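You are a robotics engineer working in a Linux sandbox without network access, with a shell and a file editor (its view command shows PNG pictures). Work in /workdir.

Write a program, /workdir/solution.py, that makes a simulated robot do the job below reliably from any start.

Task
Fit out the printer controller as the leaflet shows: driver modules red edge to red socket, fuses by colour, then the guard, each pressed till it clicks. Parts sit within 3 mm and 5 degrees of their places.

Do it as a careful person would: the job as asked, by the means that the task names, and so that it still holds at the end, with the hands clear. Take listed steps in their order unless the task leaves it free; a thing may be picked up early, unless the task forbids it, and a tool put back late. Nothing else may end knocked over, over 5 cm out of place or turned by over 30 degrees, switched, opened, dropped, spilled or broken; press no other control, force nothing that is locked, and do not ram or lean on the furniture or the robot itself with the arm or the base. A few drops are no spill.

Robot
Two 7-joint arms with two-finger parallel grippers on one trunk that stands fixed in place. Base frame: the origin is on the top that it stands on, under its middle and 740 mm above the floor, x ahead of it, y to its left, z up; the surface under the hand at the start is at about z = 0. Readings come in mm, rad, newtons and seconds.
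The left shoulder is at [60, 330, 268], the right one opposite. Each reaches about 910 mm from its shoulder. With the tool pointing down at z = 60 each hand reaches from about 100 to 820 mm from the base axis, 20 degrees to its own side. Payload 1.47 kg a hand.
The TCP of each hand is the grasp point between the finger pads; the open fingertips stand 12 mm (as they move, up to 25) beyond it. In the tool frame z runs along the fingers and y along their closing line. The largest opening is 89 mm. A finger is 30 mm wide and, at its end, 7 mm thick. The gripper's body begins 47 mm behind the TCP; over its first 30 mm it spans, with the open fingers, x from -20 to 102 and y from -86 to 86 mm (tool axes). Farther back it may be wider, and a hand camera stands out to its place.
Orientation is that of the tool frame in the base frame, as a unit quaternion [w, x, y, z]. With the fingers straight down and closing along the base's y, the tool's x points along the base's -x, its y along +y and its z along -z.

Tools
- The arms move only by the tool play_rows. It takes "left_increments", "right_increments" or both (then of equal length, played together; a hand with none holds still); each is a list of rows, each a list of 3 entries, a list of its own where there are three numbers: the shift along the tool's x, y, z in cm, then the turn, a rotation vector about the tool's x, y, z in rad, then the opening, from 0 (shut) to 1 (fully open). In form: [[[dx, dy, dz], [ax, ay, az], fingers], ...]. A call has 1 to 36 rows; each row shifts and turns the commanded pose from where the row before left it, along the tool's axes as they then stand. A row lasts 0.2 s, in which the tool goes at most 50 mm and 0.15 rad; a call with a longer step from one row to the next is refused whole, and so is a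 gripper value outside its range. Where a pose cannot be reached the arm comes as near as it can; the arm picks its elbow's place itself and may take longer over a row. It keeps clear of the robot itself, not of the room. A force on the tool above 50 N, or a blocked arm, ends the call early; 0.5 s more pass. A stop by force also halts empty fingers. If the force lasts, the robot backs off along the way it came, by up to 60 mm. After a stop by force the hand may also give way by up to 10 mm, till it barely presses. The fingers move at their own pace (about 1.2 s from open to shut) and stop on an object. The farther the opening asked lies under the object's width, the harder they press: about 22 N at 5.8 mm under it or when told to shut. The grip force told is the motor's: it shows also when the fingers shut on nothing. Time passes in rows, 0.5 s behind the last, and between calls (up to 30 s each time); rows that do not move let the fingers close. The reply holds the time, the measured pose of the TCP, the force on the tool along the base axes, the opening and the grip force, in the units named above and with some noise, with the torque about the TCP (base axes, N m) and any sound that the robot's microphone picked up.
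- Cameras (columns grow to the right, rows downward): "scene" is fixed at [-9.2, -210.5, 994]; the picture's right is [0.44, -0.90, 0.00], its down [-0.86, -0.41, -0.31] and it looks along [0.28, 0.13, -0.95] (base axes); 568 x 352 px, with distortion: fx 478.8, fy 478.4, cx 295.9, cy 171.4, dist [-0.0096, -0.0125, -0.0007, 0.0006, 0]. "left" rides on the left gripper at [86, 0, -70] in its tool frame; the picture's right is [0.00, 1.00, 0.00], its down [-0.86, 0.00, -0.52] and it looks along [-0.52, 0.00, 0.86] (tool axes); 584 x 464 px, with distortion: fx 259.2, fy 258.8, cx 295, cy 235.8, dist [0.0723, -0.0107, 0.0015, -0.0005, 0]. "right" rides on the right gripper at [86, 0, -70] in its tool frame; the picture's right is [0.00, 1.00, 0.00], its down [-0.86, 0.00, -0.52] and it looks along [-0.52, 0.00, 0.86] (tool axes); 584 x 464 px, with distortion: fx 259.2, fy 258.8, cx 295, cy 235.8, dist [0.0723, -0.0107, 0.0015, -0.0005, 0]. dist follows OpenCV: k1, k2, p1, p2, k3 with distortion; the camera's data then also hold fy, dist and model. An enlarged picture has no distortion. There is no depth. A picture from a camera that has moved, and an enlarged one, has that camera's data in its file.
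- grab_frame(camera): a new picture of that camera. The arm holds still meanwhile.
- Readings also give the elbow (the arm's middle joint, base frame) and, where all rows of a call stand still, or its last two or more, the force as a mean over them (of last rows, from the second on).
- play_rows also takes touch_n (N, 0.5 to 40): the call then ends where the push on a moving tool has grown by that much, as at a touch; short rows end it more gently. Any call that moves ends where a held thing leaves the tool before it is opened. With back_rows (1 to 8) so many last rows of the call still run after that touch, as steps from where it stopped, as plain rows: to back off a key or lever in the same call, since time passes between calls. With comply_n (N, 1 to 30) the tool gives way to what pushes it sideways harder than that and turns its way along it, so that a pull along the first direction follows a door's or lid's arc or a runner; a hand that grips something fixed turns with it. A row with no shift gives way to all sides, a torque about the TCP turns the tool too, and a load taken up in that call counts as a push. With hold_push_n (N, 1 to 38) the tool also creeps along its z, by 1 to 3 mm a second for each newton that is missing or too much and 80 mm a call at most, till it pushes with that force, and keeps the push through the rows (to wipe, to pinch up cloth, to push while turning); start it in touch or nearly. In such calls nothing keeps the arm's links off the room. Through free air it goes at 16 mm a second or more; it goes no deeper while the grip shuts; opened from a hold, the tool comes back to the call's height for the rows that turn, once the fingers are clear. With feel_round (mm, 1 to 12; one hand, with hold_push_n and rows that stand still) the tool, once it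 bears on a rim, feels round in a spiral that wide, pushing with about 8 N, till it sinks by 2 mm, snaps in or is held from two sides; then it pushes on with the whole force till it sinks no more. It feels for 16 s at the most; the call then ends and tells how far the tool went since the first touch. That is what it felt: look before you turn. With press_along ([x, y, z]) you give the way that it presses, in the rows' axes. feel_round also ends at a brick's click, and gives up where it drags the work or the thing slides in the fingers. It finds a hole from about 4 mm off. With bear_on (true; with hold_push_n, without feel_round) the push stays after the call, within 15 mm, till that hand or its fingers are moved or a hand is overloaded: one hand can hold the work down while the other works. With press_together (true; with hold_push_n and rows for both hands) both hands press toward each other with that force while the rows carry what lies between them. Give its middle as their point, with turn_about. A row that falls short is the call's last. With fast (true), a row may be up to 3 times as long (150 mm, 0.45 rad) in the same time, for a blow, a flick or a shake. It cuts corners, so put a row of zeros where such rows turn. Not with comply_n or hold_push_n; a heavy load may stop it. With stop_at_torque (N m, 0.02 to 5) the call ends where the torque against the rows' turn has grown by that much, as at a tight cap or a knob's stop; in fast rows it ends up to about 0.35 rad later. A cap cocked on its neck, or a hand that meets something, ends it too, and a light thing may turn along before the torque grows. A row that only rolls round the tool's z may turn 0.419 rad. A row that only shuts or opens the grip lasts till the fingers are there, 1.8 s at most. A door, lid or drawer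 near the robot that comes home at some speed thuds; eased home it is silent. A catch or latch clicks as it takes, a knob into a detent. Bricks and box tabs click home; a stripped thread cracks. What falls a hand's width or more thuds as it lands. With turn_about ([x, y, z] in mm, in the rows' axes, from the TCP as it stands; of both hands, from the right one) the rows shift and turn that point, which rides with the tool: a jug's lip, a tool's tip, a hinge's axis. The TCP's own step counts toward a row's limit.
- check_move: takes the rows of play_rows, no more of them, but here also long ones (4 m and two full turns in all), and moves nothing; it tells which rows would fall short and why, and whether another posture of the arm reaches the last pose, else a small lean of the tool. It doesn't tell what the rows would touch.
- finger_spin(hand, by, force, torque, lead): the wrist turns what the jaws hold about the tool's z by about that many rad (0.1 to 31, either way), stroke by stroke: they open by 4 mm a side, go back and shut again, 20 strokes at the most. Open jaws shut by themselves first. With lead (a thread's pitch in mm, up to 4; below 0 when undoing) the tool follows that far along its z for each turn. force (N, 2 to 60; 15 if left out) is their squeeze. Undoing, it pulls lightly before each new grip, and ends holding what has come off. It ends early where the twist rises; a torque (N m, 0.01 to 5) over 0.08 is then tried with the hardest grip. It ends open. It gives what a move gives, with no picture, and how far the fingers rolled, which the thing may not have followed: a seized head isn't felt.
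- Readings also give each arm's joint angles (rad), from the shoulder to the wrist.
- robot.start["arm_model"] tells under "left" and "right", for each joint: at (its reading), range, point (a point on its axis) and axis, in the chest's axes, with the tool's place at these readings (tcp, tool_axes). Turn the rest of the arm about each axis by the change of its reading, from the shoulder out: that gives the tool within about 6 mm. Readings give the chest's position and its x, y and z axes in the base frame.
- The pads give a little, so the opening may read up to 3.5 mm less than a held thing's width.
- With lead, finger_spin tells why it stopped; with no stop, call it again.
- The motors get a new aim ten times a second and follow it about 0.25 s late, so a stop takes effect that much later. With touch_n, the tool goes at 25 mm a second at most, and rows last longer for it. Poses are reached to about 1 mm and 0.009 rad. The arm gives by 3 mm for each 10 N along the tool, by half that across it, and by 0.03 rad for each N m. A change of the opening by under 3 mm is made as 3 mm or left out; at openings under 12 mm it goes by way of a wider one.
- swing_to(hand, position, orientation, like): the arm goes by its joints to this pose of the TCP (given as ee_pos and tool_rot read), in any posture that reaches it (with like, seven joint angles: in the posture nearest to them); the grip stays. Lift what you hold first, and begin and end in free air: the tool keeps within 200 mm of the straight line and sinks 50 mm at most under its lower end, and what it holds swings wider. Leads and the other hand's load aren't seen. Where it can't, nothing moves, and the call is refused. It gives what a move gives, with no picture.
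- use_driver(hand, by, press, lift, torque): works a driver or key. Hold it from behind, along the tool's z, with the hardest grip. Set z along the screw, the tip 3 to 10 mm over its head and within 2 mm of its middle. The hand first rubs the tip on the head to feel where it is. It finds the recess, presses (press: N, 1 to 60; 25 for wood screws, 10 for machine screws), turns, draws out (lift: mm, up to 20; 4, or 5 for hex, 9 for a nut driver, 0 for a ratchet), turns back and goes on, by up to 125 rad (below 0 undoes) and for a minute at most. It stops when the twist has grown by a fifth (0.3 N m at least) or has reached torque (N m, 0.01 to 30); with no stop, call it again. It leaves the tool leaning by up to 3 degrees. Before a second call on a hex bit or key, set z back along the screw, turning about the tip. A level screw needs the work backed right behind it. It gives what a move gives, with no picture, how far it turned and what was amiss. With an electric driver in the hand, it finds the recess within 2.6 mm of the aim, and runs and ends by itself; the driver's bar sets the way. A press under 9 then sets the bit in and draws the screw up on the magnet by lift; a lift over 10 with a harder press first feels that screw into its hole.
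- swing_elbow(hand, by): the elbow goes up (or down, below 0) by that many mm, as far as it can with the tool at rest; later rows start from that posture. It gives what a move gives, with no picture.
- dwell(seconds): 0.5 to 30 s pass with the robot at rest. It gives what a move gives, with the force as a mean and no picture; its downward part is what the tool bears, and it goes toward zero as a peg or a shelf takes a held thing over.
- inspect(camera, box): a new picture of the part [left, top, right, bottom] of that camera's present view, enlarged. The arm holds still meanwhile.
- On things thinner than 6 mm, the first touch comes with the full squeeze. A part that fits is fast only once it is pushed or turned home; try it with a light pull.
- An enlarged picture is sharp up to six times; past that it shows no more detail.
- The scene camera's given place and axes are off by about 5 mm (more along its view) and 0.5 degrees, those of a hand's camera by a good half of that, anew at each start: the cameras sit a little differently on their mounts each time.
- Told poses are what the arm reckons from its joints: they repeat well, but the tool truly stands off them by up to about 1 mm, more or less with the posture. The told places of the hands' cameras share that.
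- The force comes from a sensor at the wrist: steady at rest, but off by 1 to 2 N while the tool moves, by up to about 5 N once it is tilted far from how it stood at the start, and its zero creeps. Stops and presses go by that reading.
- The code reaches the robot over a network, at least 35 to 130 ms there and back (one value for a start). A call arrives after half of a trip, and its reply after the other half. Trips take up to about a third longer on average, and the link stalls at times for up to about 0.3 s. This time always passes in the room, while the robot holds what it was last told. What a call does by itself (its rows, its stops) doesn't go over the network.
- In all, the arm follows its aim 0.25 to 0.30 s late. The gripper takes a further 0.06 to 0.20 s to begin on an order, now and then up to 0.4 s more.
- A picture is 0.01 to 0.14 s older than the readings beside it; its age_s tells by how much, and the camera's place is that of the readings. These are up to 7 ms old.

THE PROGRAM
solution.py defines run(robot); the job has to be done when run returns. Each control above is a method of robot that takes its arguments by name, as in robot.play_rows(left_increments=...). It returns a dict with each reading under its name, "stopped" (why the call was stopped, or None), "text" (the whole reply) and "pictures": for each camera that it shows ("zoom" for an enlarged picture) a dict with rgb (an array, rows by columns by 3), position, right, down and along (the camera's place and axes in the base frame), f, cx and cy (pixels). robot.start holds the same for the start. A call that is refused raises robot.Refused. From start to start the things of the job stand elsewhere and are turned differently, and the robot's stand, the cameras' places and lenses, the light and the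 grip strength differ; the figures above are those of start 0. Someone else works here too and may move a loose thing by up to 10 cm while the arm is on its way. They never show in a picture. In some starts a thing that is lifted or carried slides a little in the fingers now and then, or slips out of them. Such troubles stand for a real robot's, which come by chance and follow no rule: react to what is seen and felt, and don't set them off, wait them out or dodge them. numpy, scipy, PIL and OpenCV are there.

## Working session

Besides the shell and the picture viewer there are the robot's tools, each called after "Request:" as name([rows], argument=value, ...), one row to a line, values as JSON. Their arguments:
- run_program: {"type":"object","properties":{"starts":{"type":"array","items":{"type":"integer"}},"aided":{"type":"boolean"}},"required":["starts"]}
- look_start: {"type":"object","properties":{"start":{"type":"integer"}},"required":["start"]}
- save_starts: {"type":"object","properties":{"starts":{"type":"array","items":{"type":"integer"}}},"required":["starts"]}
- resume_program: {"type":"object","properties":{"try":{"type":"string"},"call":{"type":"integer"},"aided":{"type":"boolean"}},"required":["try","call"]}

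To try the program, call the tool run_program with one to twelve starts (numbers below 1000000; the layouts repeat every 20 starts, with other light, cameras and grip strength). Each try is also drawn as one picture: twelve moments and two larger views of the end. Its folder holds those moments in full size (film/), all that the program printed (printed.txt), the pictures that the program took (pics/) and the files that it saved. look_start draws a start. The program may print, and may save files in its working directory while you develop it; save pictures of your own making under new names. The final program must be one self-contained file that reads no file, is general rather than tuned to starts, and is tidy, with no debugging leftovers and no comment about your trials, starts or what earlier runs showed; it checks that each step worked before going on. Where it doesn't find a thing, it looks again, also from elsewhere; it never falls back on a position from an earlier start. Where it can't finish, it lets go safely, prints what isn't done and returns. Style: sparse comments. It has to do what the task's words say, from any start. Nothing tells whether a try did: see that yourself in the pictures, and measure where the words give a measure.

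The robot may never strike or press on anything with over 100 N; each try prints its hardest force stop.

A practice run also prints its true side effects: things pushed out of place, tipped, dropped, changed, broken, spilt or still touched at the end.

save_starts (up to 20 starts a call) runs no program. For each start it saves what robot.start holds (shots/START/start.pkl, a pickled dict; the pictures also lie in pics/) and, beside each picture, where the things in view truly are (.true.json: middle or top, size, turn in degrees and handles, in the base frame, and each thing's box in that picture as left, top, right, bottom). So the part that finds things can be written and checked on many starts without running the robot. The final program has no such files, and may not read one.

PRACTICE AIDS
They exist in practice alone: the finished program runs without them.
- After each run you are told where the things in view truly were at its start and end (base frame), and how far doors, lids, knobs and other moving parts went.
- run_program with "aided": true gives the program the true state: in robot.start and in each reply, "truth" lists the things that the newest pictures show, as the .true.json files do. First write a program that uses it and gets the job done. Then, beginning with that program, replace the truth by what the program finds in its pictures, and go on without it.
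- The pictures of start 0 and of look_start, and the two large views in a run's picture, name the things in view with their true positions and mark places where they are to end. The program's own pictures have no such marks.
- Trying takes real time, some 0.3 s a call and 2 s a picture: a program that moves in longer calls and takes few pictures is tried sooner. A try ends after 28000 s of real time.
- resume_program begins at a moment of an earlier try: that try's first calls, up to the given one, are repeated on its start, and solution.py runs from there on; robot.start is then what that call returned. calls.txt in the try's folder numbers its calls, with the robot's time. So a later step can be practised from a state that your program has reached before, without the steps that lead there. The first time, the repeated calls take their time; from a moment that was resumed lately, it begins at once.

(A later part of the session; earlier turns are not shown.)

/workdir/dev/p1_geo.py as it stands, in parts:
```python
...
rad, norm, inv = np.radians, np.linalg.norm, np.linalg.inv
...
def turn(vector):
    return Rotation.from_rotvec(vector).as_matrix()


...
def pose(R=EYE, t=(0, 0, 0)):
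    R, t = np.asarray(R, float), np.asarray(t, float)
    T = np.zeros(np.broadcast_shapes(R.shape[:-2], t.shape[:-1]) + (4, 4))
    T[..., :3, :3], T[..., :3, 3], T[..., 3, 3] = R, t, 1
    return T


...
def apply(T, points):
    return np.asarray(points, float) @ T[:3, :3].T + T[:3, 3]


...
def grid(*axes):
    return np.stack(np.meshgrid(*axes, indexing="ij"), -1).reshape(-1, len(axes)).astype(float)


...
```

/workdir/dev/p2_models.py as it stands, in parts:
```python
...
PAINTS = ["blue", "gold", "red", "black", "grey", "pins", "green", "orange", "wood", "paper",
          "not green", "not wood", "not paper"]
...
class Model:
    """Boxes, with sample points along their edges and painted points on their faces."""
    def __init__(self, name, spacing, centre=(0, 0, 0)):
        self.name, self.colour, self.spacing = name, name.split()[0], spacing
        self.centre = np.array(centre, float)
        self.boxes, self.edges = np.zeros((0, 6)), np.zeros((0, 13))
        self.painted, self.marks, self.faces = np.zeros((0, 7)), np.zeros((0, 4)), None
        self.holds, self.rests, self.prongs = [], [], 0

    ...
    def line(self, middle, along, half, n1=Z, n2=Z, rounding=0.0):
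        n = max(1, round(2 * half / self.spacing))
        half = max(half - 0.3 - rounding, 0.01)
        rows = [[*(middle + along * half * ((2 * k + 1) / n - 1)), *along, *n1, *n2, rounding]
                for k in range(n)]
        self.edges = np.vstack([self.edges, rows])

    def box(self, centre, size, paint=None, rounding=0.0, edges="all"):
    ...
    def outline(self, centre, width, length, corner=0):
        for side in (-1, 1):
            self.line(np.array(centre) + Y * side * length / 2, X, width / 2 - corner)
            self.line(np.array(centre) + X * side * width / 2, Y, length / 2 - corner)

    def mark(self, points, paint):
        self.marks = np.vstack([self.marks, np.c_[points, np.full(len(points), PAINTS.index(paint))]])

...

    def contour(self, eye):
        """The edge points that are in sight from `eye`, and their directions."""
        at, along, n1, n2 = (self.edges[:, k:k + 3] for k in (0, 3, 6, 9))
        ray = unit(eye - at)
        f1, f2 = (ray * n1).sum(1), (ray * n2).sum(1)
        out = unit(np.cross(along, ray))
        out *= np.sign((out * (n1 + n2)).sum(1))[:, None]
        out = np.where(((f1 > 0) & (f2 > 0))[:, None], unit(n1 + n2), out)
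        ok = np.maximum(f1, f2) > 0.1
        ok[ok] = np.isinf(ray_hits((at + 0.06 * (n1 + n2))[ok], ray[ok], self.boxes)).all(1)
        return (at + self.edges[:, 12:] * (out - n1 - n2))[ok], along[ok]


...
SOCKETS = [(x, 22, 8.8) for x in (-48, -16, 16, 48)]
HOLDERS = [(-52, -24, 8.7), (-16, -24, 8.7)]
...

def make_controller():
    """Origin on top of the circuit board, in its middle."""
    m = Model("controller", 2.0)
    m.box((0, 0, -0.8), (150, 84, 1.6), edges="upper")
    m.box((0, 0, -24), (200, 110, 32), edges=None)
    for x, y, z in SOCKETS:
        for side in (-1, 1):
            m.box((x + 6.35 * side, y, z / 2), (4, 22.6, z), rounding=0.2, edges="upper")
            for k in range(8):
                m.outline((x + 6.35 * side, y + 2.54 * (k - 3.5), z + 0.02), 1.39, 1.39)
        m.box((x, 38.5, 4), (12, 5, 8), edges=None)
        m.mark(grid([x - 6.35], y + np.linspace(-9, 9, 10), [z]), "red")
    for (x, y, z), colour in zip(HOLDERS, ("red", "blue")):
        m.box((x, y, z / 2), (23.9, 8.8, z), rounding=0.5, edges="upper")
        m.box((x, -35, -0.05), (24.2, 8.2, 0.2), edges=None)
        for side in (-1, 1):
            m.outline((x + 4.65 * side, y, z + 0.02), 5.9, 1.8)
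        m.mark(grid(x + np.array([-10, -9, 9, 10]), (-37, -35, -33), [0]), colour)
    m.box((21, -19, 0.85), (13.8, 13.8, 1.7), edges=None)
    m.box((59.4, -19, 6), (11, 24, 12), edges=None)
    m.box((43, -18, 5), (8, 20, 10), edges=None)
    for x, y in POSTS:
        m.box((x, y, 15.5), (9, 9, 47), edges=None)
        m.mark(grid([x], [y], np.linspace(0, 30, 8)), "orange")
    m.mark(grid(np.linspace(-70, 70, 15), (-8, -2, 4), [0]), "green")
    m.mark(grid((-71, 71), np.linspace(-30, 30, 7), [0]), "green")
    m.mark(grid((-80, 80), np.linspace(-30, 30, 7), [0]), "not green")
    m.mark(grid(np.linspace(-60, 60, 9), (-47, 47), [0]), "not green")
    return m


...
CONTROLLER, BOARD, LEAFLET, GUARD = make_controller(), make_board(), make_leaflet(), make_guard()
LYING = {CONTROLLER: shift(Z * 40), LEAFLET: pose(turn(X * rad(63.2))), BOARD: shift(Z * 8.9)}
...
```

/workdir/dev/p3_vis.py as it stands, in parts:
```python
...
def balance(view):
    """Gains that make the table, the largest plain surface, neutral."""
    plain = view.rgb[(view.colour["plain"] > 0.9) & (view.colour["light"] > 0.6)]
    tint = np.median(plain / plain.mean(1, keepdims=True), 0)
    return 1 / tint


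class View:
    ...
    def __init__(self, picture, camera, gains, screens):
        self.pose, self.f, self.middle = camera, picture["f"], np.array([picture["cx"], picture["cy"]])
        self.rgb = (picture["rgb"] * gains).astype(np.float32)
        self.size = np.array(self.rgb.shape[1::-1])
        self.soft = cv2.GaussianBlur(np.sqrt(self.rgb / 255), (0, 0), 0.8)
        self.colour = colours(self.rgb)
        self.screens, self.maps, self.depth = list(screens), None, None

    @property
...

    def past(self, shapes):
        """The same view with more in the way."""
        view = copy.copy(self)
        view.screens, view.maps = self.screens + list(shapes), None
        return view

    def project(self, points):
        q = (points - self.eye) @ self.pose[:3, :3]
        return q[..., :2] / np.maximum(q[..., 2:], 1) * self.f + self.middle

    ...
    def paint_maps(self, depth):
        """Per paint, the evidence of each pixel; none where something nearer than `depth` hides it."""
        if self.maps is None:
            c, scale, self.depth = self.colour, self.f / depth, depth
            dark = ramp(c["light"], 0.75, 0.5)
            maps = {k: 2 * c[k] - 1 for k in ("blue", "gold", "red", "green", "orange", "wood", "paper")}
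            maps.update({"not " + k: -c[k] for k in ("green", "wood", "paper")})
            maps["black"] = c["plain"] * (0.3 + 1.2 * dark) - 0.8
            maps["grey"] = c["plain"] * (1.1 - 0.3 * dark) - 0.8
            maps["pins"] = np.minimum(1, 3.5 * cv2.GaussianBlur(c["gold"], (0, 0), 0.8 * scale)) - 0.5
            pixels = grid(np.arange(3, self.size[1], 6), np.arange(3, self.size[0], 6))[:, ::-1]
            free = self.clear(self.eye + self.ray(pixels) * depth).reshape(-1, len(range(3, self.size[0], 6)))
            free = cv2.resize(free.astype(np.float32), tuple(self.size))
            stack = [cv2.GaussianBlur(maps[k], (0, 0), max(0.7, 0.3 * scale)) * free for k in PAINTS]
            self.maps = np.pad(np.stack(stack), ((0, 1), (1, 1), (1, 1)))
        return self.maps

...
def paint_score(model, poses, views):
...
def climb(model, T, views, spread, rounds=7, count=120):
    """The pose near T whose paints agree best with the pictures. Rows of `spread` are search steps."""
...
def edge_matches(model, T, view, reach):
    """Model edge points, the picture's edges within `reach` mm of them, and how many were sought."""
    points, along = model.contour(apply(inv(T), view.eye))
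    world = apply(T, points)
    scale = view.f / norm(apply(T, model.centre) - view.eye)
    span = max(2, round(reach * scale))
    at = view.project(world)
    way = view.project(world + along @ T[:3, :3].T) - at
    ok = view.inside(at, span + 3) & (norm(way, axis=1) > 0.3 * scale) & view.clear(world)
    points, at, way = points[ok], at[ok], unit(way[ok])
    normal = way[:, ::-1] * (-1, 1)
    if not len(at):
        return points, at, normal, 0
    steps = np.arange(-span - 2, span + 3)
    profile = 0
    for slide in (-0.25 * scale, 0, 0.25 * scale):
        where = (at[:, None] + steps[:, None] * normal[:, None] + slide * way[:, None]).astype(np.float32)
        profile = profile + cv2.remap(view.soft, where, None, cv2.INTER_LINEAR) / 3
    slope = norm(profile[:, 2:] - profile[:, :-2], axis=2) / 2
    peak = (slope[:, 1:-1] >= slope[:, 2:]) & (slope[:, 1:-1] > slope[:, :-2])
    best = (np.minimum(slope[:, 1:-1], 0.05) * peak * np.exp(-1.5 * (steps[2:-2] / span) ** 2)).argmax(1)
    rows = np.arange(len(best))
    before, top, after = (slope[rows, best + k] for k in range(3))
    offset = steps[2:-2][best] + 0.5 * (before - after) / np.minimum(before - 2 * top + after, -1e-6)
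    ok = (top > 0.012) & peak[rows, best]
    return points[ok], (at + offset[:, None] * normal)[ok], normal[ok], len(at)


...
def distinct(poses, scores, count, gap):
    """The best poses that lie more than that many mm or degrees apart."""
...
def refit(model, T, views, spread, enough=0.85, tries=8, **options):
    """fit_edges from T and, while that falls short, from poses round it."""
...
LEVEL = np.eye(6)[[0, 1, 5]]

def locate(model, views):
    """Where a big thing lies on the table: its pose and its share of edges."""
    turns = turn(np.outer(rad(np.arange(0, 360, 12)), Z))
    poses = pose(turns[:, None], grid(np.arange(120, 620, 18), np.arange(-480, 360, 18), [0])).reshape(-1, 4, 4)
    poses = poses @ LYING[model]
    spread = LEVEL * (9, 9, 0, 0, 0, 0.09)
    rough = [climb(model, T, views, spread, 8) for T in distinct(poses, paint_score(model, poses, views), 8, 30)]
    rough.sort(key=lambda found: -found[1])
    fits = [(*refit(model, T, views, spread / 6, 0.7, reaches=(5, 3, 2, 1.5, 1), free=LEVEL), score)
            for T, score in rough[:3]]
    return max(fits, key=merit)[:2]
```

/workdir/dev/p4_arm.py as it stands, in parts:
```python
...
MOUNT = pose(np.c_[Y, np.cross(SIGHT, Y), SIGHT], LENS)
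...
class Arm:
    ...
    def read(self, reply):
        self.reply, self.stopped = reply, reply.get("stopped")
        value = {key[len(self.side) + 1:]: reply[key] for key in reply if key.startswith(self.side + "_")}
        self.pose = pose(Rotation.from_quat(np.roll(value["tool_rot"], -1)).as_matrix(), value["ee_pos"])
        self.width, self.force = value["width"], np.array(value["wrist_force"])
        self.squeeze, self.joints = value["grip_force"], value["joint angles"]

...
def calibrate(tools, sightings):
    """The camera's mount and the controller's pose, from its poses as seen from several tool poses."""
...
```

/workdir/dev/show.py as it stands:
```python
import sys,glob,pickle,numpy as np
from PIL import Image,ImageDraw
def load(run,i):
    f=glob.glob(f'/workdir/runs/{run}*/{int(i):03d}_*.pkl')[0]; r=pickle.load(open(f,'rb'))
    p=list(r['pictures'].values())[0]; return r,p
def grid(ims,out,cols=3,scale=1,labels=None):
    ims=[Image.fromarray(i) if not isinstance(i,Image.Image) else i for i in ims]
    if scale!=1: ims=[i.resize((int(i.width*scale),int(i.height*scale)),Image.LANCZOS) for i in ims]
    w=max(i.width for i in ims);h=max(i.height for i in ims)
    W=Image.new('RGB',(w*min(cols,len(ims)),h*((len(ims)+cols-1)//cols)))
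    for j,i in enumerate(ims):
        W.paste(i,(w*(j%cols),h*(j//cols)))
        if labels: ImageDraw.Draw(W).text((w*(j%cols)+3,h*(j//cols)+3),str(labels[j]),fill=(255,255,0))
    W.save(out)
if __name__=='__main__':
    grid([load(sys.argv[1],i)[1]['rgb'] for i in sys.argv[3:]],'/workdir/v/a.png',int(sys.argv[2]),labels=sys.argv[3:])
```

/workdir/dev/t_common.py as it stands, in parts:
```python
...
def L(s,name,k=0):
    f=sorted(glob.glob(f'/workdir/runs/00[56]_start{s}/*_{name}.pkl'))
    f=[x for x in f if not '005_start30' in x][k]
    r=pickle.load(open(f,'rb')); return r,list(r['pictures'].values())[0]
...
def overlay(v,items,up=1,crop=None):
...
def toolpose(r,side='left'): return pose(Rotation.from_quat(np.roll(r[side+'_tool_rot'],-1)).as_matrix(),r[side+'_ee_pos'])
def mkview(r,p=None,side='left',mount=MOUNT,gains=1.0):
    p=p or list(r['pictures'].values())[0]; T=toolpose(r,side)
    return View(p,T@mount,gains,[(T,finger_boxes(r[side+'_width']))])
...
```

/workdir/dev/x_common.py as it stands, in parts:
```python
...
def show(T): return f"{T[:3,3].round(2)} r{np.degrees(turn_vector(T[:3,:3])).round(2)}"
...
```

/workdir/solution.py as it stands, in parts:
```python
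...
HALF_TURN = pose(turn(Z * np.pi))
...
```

```bash
cd /workdir/dev; cat > t_dbg.py <<'E'
from t_common import *
def yaw(T): return np.degrees(np.arctan2(T[1,0],T[0,0]))
ims=[]
for s in (21,22):
    R=[L(s,'sur',k)[0] for k in (0,1)]
    g=balance(mkview(R[1])); V=[mkview(r,gains=g) for r in R]
    tr={t['name']:t for r in R+[L(s,'scene')[0],L(s,'leaf')[0]] for t in r['truth']}
    found={};line=''
    for m,n in ((CONTROLLER,'printer controller'),(LEAFLET,'controller leaflet'),(BOARD,'module board')):
        t0=time.time()
        T,sh=locate(m,[v.past([(t,k.solid) for k,t in found.items()]) for v in V]); found[m]=T
        c=apply(T,[0,96.5/np.cos(rad(63.2)),0]) if m is LEAFLET else T[:3,3]
        print(s,g,f" {m.name} {(c-tr[n]['centre'])[:2].round(0)} {(yaw(T)-tr[n]['yaw']+180)%360-180:.1f} {sh:.2f} {time.time()-t0:.1f}s",tr[n])
    ims+=[overlay(v,list(found.items())) for v in V]
mosaic(ims,'/workdir/v/a.png',2)
E
python3 t_dbg.py
```

```text
21 [1.0422885 0.9932433 0.9668737]  controller [220.  58.] 81.4 0.59 0.9s {'name': 'printer controller', 'centre': [227.0, -151.0, 40.0], 'size': [200.0, 110.0, 79.0], 'yaw': 3.0, 'tilt': 0, 'foot_top_z': [0.0, 79.0]}
21 [1.0422885 0.9932433 0.9668737]  leaflet [-125.  247.] 156.7 0.00 0.8s {'name': 'controller leaflet', 'centre': [473.0, -85.0, 133.0], 'size': [420.0, 193.0, 265.0], 'yaw': -85.0, 'tilt': 0, 'foot_top_z': [0.0, 265.0]}
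21 [1.0422885 0.9932433 0.9668737]  board [-14.   8.] -90.0 0.54 0.8s {'name': 'module board', 'centre': [240.0, 65.0, 10.0], 'size': [130.0, 150.0, 19.0], 'yaw': -90.0, 'tilt': 0, 'foot_top_z': [0.0, 19.0]}
22 [0.99206346 1.         1.0093896 ]  controller [-162. -193.] -56.2 0.00 0.8s {'name': 'printer controller', 'centre': [277.0, -72.0, 40.0], 'size': [200.0, 110.0, 79.0], 'yaw': 168.0, 'tilt': 0, 'foot_top_z': [0.0, 79.0]}
22 [0.99206346 1.         1.0093896 ]  leaflet [   9. -138.] 0.4 0.94 0.8s {'name': 'controller leaflet', 'centre': [518.0, -217.0, 133.0], 'size': [420.0, 193.0, 265.0], 'yaw': -89.0, 'tilt': 0, 'foot_top_z': [0.0, 265.0]}
22 [0.99206346 1.         1.0093896 ]  board [-2. -2.] 0.7 0.84 0.8s {'name': 'module board', 'centre': [290.0, 115.0, 10.0], 'size': [130.0, 150.0, 19.0], 'yaw': -90.0, 'tilt': 0, 'foot_top_z': [0.0, 19.0]}
```

View /workdir/v/a.png

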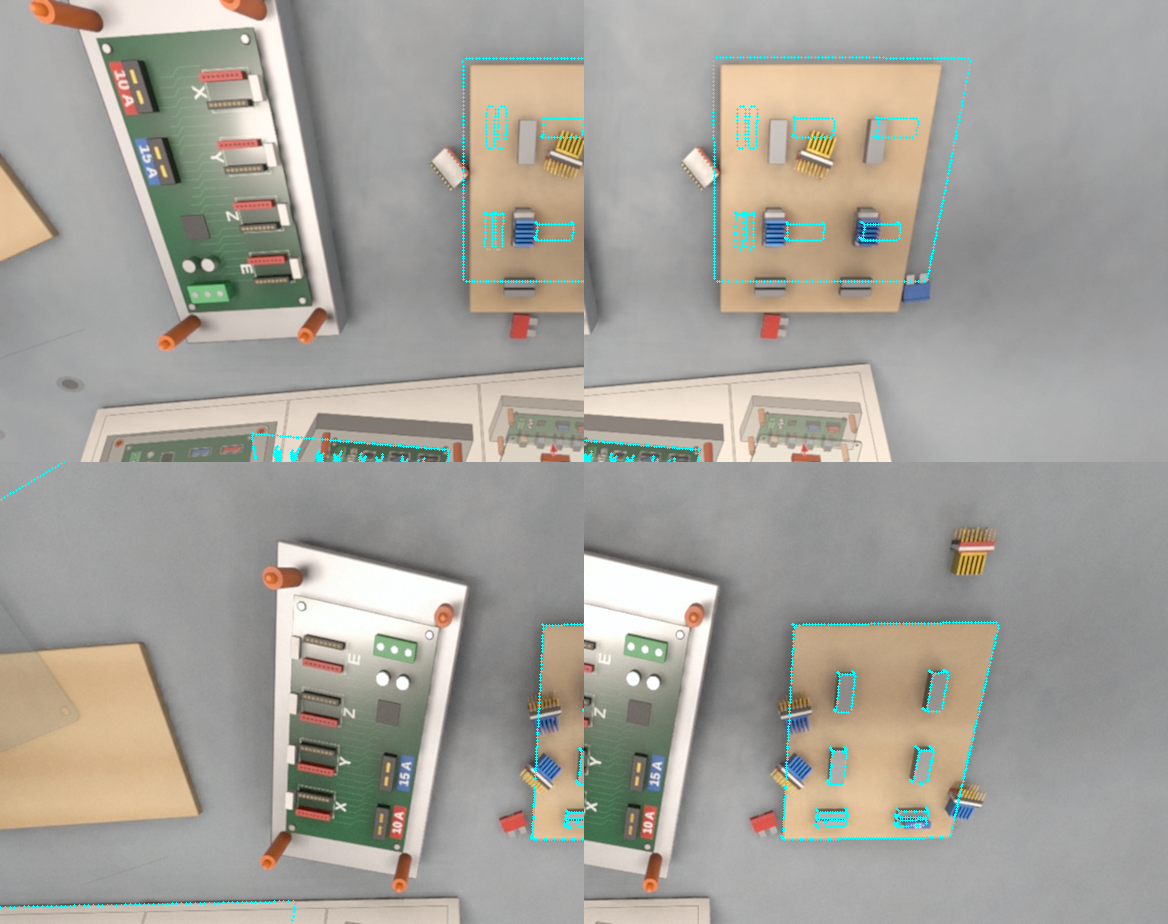

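```bash
cd /workdir/dev; cat > t_dbg.py <<'E'
from t_common import *
ims=[]
for s in (21,22):
    R=[L(s,'sur',k)[0] for k in (0,1)]
    g=balance(mkview(R[1])); V=[mkview(r,gains=g) for r in R]
    tr={t['name']:t for r in R+[L(s,'scene')[0],L(s,'leaf')[0]] for t in r['truth']}
    t=tr['printer controller']; T=pose(turn(Z*rad(t['yaw'])),t['centre'])
    print(paint_score(CONTROLLER,np.stack([T,T@HALF_TURN]),V))
    m=CONTROLLER; v=V[0]
    px=v.project(apply(T,m.marks[:,:3])).round().astype(int)+1
    for k in np.unique(m.marks[:,3]).astype(int):
        sel=m.marks[:,3]==k; p=np.clip(px[sel],0,v.size)
        print(PAINTS[k],sel.sum(),v.maps[k][p[:,1],p[:,0]].mean())
    ims+=[overlay(v,[(m,T)]),(np.dstack([v.colour['red'],v.colour['green'],v.colour['blue']])*255).astype(np.uint8),(np.dstack([v.colour['orange'],v.colour['wood'],v.colour['paper']])*255).astype(np.uint8)]
mosaic(ims,'/workdir/v/a.png',3)
E
python3 t_dbg.py
```

```text
[104.85681152 -15.20047951]
blue 12 0.9232363
red 52 0.92426956
green 59 0.24958028
orange 32 0.96846044
not green 32 0.0
[123.8479538  -63.55554199]
blue 12 0.7684563
red 52 0.9585769
green 59 -0.031116145
orange 32 0.97924846
not green 32 0.0
```

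View /workdir/v/a.png

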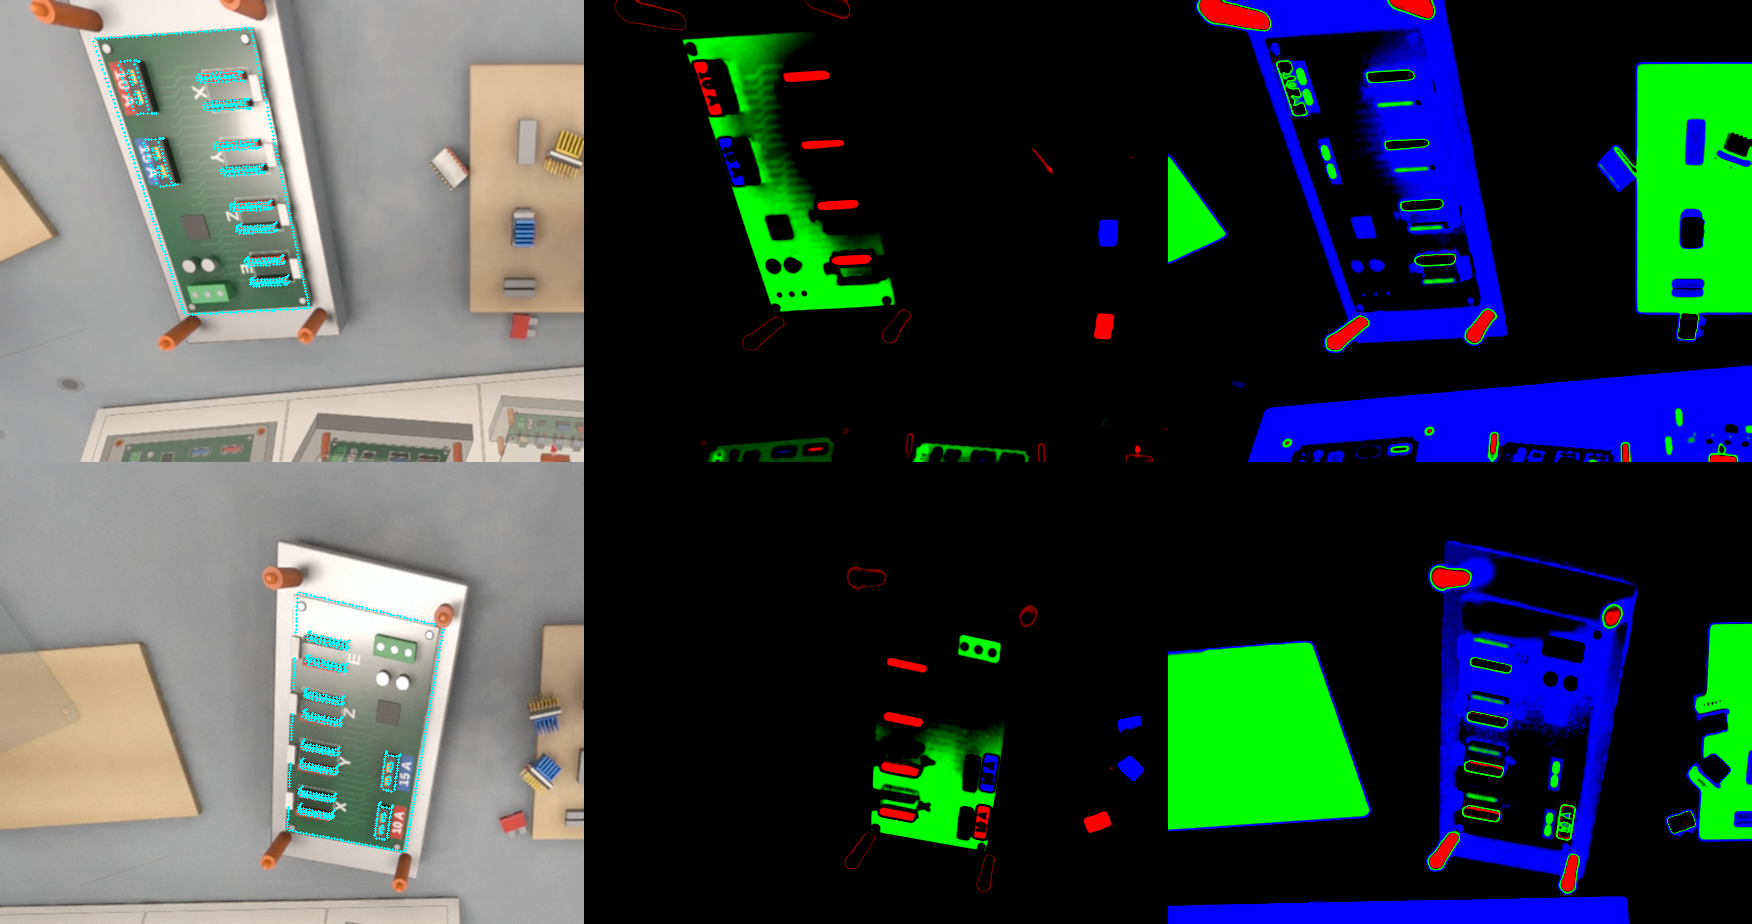

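```bash
cd /workdir/dev; python3 - <<'E'
s=open('p3_vis.py').read()
s=s.replace('''        self.screens, self.maps, self.depth = list(screens), None, None
''','''        self.screens, self.maps, self.depth, self.slack = list(screens), None, None, 0
''')
s=s.replace('''    def past(self, shapes):
        """The same view with more in the way."""
        view = copy.copy(self)
        view.screens, view.maps = self.screens + list(shapes), None
        return view
''','''    def past(self, shapes, slack=0):
        """The same view with more in the way, and with colours counted up to `slack` mm off."""
        view = copy.copy(self)
        view.screens, view.maps, view.slack = self.screens + list(shapes), None, slack
        return view
''')
s=s.replace('''            maps = {k: 2 * c[k] - 1 for k in ("blue", "gold", "red", "green", "orange", "wood", "paper")}
            maps.update({"not " + k: -c[k] for k in ("green", "wood", "paper")})
''','''            maps = {k: 2 * c[k] - 1 for k in ("blue", "gold", "red", "orange", "wood", "paper")}
            maps.update({"not " + k: -c[k] for k in ("green", "wood", "paper")})
            maps["green"] = c["green"] - 0.2
''')
s=s.replace('''            stack = [cv2.GaussianBlur(maps[k], (0, 0), max(0.7, 0.3 * scale)) * free for k in PAINTS]
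''','''            reach = np.ones([2 * round(self.slack * scale) + 1] * 2)
            stack = [cv2.dilate(cv2.GaussianBlur(maps[k], (0, 0), max(0.7, 0.3 * scale)), reach) * free
                     for k in PAINTS]
''')
a=s.index('def locate')
s=s[:a]+'''def locate(model, views):
    """Where a big thing lies on the table: its pose and its share of edges."""
    turns = turn(np.outer(rad(np.arange(0, 360, 9)), Z))
    poses = pose(turns[:, None], grid(np.arange(120, 620, 14), np.arange(-480, 360, 14), [0])).reshape(-1, 4, 4)
    poses = poses @ LYING[model]
    rough = distinct(poses, paint_score(model, poses, [view.past([], 7) for view in views]), 10, 30)
    spread = LEVEL * (1, 1, 0, 0, 0, 0.01)
    near = [view.past([], 2.5) for view in views]
    rough = [climb(model, climb(model, T, near, 8 * spread)[0], views, 2 * spread, 4) for T in rough]
    rough.sort(key=lambda found: -found[1])
    fits = [(*refit(model, T, views, 1.5 * spread, 0.7, reaches=(5, 3, 2, 1.5, 1), free=LEVEL), score)
            for T, score in rough[:4]]
    return max(fits, key=merit)[:2]
'''
open('p3_vis.py','w').write(s)
E
python3 t_scene.py
```

```text
21  controller [-1.  2.] 0.2 0.77 leaflet [-106.  -70.] -158.9 0.00 board [-2.  1.] 0.1 0.76 0.69 0.48 0.77 [-1.6  0.1 -0. ] 0.00 5s
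22  controller [ 1. -2.] 0.4 0.69 leaflet [6. 1.] 0.3 1.00 board [-2. -2.] 0.7 0.84 0.66 0.81 0.81 [ 0.5  0.4 -0. ] 0.05 5s
23  controller [ 2. -3.] -0.5 0.75 leaflet [ 5. -3.] 0.5 0.75 board [ 3. -4.] 0.0 0.70 0.78 0.61 0.56 [ 3.3 -4.5 -0. ] 0.00 5sTraceback (most recent call last):
  File "/workdir/dev/t_scene.py", line 19, in <module>
    mount,C,e=calibrate(tools,seen)
              ~~~~~~~~~^^^^^^^^^^^^
  File "/workdir/dev/p4_arm.py", line 96, in calibrate
    first = tools[0] @ MOUNT @ sightings[0]
            ~~~~~^^^
IndexError: list index out of range
```

```bash
cd /workdir/dev; cat > t_dbg.py <<'E'
from t_common import *
ims=[];lab=[]
for s in (21,23,24):
    R=[L(s,'sur',k)[0] for k in (0,1)]
    g=balance(mkview(R[1])); V=[mkview(r,gains=g) for r in R]
    C=locate(CONTROLLER,V)[0]
    for r in (R[0],L(s,'ctl',0)[0],L(s,'ctl',1)[0]):
        v=mkview(r,gains=g); T=climb(CONTROLLER,C,[v],np.diag([2,2,0,0,0,.02]))[0]
        T,sh=refit(CONTROLLER,T,[v],np.diag([1,1,.5,0,0,.01]),reaches=(1.5,1,.7,.5,.5),firmness=.3)
        ims.append(overlay(v,[(CONTROLLER,T)])); lab.append(f'{s} {sh:.2f} {show(T)}')
mosaic(ims,'/workdir/v/a.png',3,labels=lab)
E
python3 t_dbg.py
```

```text
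(no output)
```

View /workdir/v/a.png

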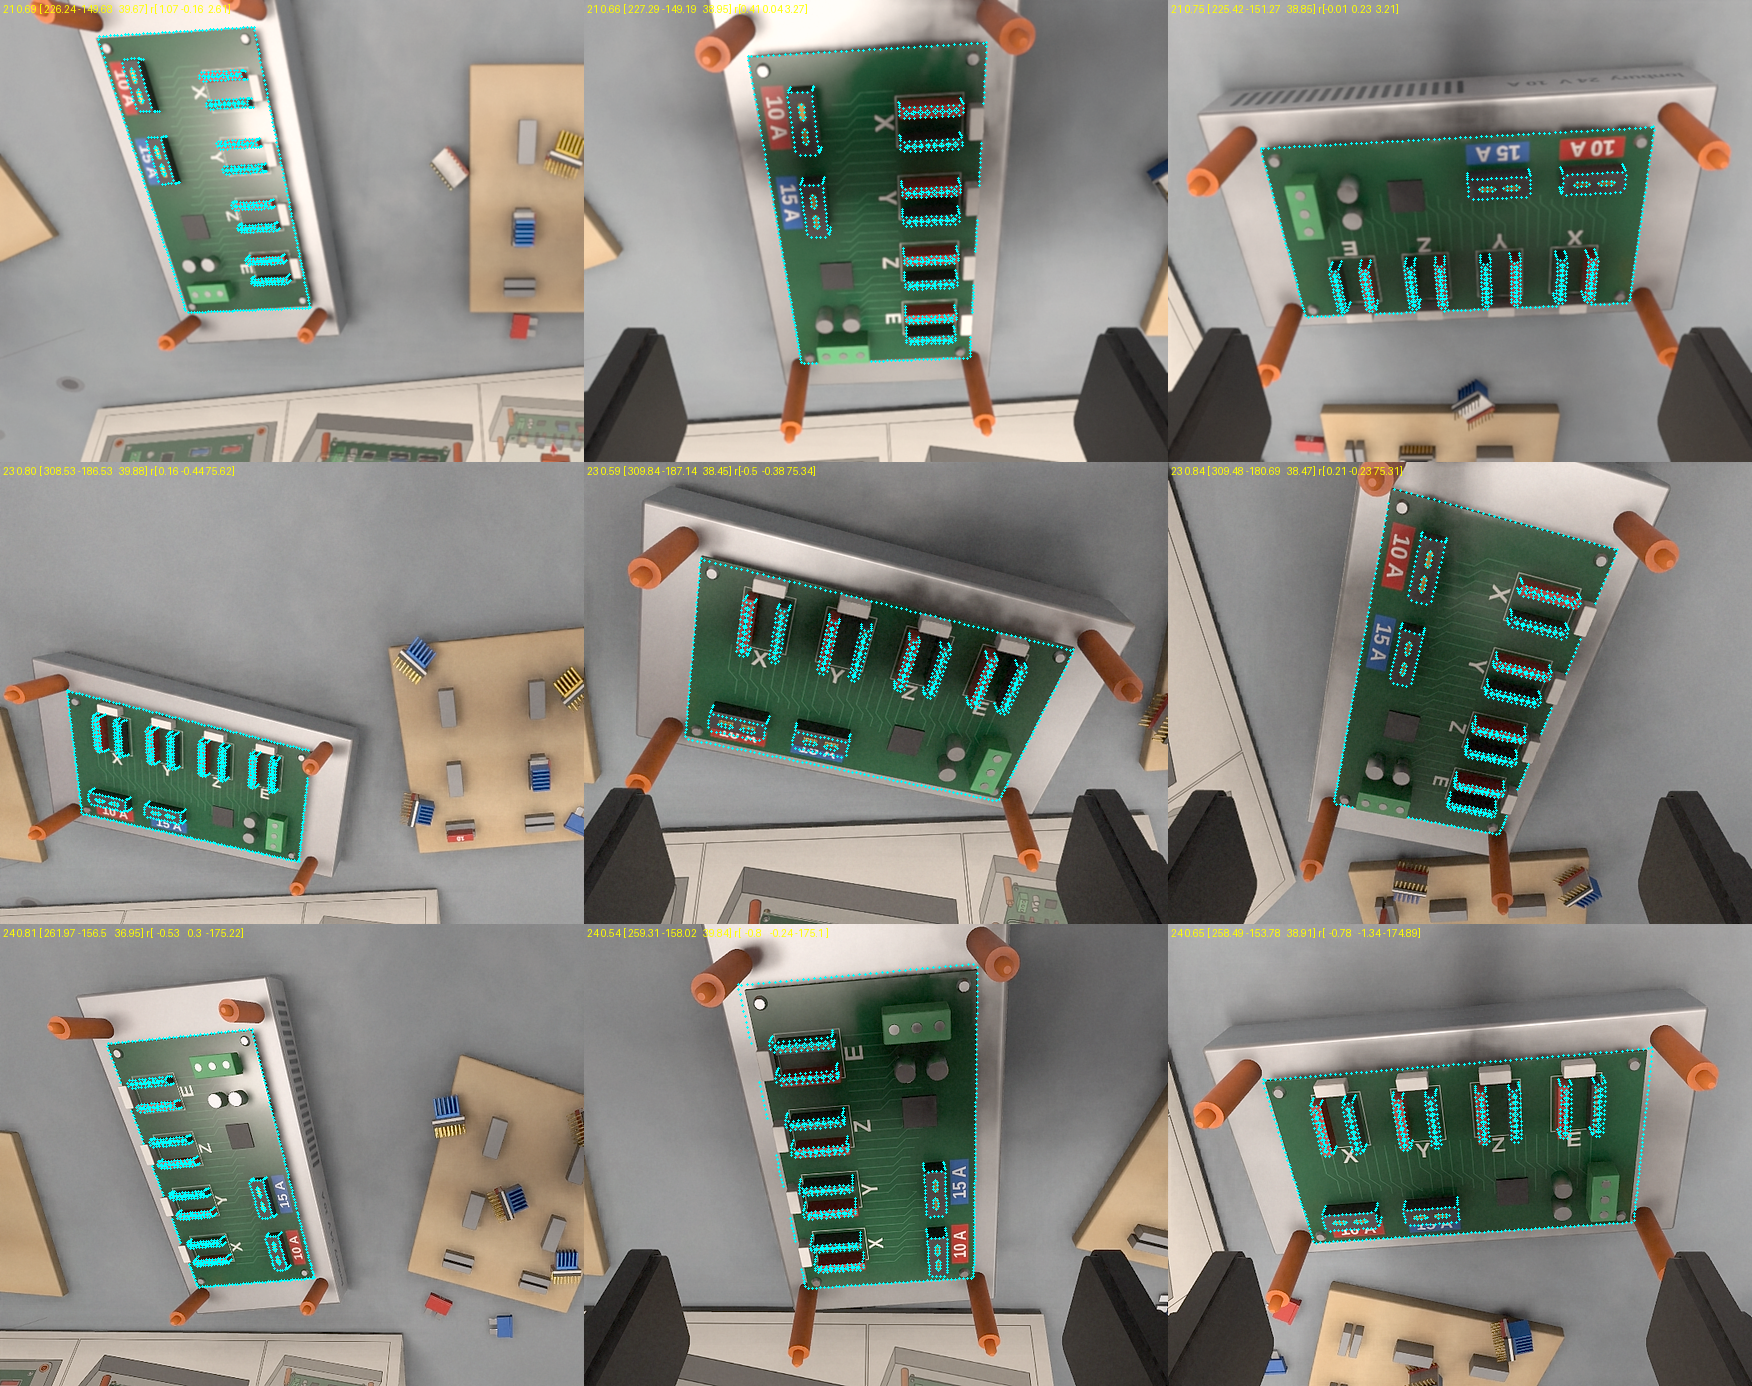

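```bash
cd /workdir/dev; python3 - <<'E'
s=open('p2_models.py').read()
s=s.replace("self.boxes, self.edges = np.zeros((0, 6)), np.zeros((0, 13))","self.boxes, self.edges, self.pitch = np.zeros((0, 6)), np.zeros((0, 14)), np.inf")
s=s.replace("*along, *n1, *n2, rounding]","*along, *n1, *n2, rounding, self.pitch]")
s=s.replace('''    def contour(self, eye):
        """The edge points that are in sight from `eye`, and their directions."""
        at, along, n1, n2 = (self.edges[:, k:k + 3] for k in (0, 3, 6, 9))
''','''    def contour(self, eye, reach=0):
        """The edge points in sight from `eye` with no like edge within `reach`, and their directions."""
        edges = self.edges[self.edges[:, 13] > 3 * reach]
        at, along, n1, n2 = (edges[:, k:k + 3] for k in (0, 3, 6, 9))
''')
s=s.replace("return (at + self.edges[:, 12:] * (out - n1 - n2))[ok], along[ok]","return (at + edges[:, 12:13] * (out - n1 - n2))[ok], along[ok]")
a=s.index('def make_controller'); b=s.index('    m.box((21, -19')
s=s[:a]+'''def make_controller():
    """Origin on top of the circuit board, in its middle."""
    m = Model("controller", 2.0)
    m.box((0, 0, -0.8), (150, 84, 1.6))
    m.box((0, 0, -24), (200, 110, 32), edges=None)
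    for x, y, z in SOCKETS:
        for side in (-1, 1):
            m.pitch = 4
            m.box((x + 6.35 * side, y, z / 2), (4, 22.6, z), rounding=0.2, edges="upper")
            m.pitch = 1.8
            for k in range(8):
                m.outline((x + 6.35 * side, y + 2.54 * (k - 3.5), z + 0.02), 1.39, 1.39)
        m.box((x, 38.5, 4), (12, 5, 8), edges=None)
        m.mark(grid([x - 6.35], y + np.linspace(-9, 9, 10), [z]), "red")
    for (x, y, z), colour in zip(HOLDERS, ("red", "blue")):
        m.pitch = 5
        m.box((x, y, z / 2), (23.9, 8.8, z), rounding=0.5, edges="upper")
        m.box((x, -35, -0.05), (24.2, 8.2, 0.2), edges=None)
        m.pitch = 2.5
        for side in (-1, 1):
            m.outline((x + 4.65 * side, y, z + 0.02), 5.9, 1.8)
        m.mark(grid(x + np.array([-10, -9, 9, 10]), (-37, -35, -33), [0]), colour)
'''+s[b:]
open('p2_models.py','w').write(s)
s=open('p3_vis.py').read()
s=s.replace("points, along = model.contour(apply(inv(T), view.eye))","points, along = model.contour(apply(inv(T), view.eye), reach)")
open('p3_vis.py','w').write(s)
E
cat > t_dbg.py <<'E'
from t_common import *
ims=[];lab=[]
for s in range(21,40):
    R=[L(s,'sur',k)[0] for k in (0,1)]
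    g=balance(mkview(R[1])); V=[mkview(r,gains=g) for r in R]
    C,s0=locate(CONTROLLER,V); line=f'{s} {s0:.2f} |'
    tr={t['name']:t for r in R+[L(s,'scene')[0],L(s,'leaf')[0]] for t in r['truth']}
    tools,seen=[],[]
    for r in (R[0],L(s,'ctl',0)[0],L(s,'ctl',1)[0]):
        v=mkview(r,gains=g); T=climb(CONTROLLER,C,[v],np.diag([2,2,0,0,0,.02]))[0]
        T,sh=refit(CONTROLLER,T,[v],np.diag([1,1,.5,0,0,.01]),reaches=(4,3,2,1.5,1,.7,.5,.5),firmness=.1,tries=3)
        ims.append(overlay(v,[(CONTROLLER,T)])); lab.append(f'{s} {sh:.2f} {show(T)}'); line+=f' {sh:.2f}'
        tools.append(toolpose(r)); seen.append(inv(v.pose)@T)
    mount,C,e=calibrate(tools,seen)
    print(line,(C[:3,3]-tr['printer controller']['centre']).round(1),f'{e:.2f}',show(inv(MOUNT)@mount))
E
python3 t_dbg.py
```

```text
21 0.69 | 0.77 0.71 0.71 [ 0.2 -0.3 -0. ] 0.27 [-1.87 -0.18 -1.54] r[-0.26  0.02 -0.01]
22 0.76 | 0.65 0.75 0.76 [ 0.4  0.4 -0. ] 0.36 [ 2.66  2.29 -0.35] r[ 0.29 -0.26  0.83]
23 0.86 | 0.78 0.83 0.85 [ 0.  -0.3 -0. ] 0.10 [ 2.83 -0.32 -2.81] r[ 0.28  0.17 -0.08]
24 0.65 | 0.78 0.89 0.85 [-0.  0. -0.] 0.12 [ 1.23 -1.38 -5.13] r[ 0.03 -0.04 -0.01]
25 0.54 | 0.59 0.43 0.87 [-3.1  0.2 -0. ] 1.81 [ 5.99  2.02 -5.59] r[ 1.17 -0.91 -0.67]
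26 0.56 | 0.58 0.82 0.80 [-1.7 -2.7 -0. ] 0.78 [-0.    0.68 -1.16] r[ 0.1  -0.27 -0.07]
27 0.65 | 0.77 0.80 0.86 [-0.   0.1 -0. ] 0.13 [-0.65 -0.6  -3.06] r[-0.12 -0.1   0.21]
28 0.80 | 0.71 0.79 0.78 [ 6.5 -0.5 -0. ] 0.54 [-0.    1.15 -1.91] r[-0.2   0.02  0.08]
29 0.82 | 0.68 0.79 0.80 [-0.4 -0.   0. ] 0.37 [ 1.4  -1.24  0.62] r[ 0.25 -0.11 -0.47]
30 0.65 | 0.62 0.67 0.91 [-0.8  1.5 -0. ] 0.41 [-2.47  2.43 -0.74] r[-0.09 -0.37 -0.08]
31 0.81 | 0.75 0.80 0.79 [ 2.3 -2.5 -0. ] 0.13 [ 0.43  2.51 -1.28] r[-0.2  -0.02  0.2 ]
32 0.00 | 0.00 0.00 0.00 [ 288.9 -152.5   -0. ] 0.41 [-2.26  0.63 -0.47] r[ 0.03  0.66 -0.79]
33 0.74 | 0.62 0.78 0.83 [-0.5  0.7 -0. ] 0.22 [ 1.44 -1.92 -2.86] r[ 0.23  0.25 -0.35]
34 0.75 | 0.61 0.79 0.83 [ 0.2 -0.2  0. ] 0.19 [-1.32 -0.18  1.92] r[-0.07 -0.11  0.11]
35 0.58 | 0.78 0.83 0.78 [-0.6 -0.2 -0. ] 0.15 [ 0.13  2.29 -1.87] r[0.19 0.05 0.04]
36 0.69 | 0.66 0.73 0.75 [ 0.2  0.4 -0. ] 0.20 [ 1.28 -2.47 -2.7 ] r[-0.17  0.2   0.13]
37 0.64 | 0.71 0.81 0.83 [ 0.6 -1.3 -0. ] 0.14 [-0.64 -1.66 -4.72] r[-0.18  0.45  0.34]
38 0.76 | 0.71 0.81 0.87 [ 0.3  0.3 -0. ] 0.06 [ 2.06  1.25 -0.66] r[-0.3  -0.09  0.11]
39 0.65 | 0.60 0.70 0.73 [-0.5  0.  -0. ] 0.51 [ 0.99  1.62 -0.08] r[ 0.07 -0.33  0.02]/workdir/dev/p3_vis.py:30: RuntimeWarning: invalid value encountered in divide
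  tint = np.median(plain / plain.mean(1, keepdims=True), 0)
numpy/_core/_methods.py:51: RuntimeWarning: overflow encountered in reduce
  return umr_sum(a, axis, dtype, out, keepdims, initial, where)
/workdir/dev/t_common.py:11: RuntimeWarning: invalid value encountered in cast
  im=cv2.resize((255*(np.clip(v.rgb,0,255)/255.)**0.7).astype(np.uint8),None,fx=up,fy=up,interpolation=cv2.INTER_CUBIC)
```

```bash
cd /workdir/dev; sed -i 's/for s in range(21,40):/for s in (25,28,31,32):/; s/g=balance(mkview(R\[1\]));/g=1.0 if s==32 else balance(mkview(R[1]));/' t_dbg.py; cat >> t_dbg.py <<'E'
    print([[ (t['centre'],t['yaw']) for t in r['truth'] if t['name']=='printer controller'] for r in (R[0],L(s,'ctl',0)[0],L(s,'ctl',1)[0])])
mosaic(ims,'/workdir/v/a.png',3,labels=lab,scale=.8)
E
python3 t_dbg.py
```

```text
25 0.54 | 0.57 0.39 0.87 [-0.8  1.3 -0. ] 1.81 [ 0.21  1.29 -6.5 ] r[ 0.55 -0.07 -0.01]
[[([219.0, -141.0, 40.0], -116.0)], [([219.0, -141.0, 40.0], -116.0)], [([219.0, -141.0, 40.0], -116.0)]]
28 0.80 | 0.71 0.79 0.78 [ 6.6 -0.5 -0. ] 0.56 [-0.    1.15 -1.91] r[-0.2   0.03  0.08]
[[([292.0, -255.0, 40.0], -92.0)], [([292.0, -255.0, 40.0], -92.0)], [([292.0, -255.0, 40.0], -92.0)]]
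31 0.82 | 0.75 0.80 0.79 [-0.4 -2.4 -0. ] 0.13 [ 0.69  1.04 -2.74] r[-0.01 -0.    0.13]
[[([242.0, -250.0, 40.0], -82.0)], [([242.0, -250.0, 40.0], -82.0)], [([242.0, -250.0, 40.0], -82.0)]]
32 0.64 | 0.64 0.85 0.90 [0.  0.1 0. ] 0.64 [0.43 1.67 1.07] r[ 0.57  0.48 -0.55]
[[([265.0, -109.0, 40.0], -88.0)], [([265.0, -109.0, 40.0], -88.0)], [([265.0, -109.0, 40.0], -88.0)]]
```

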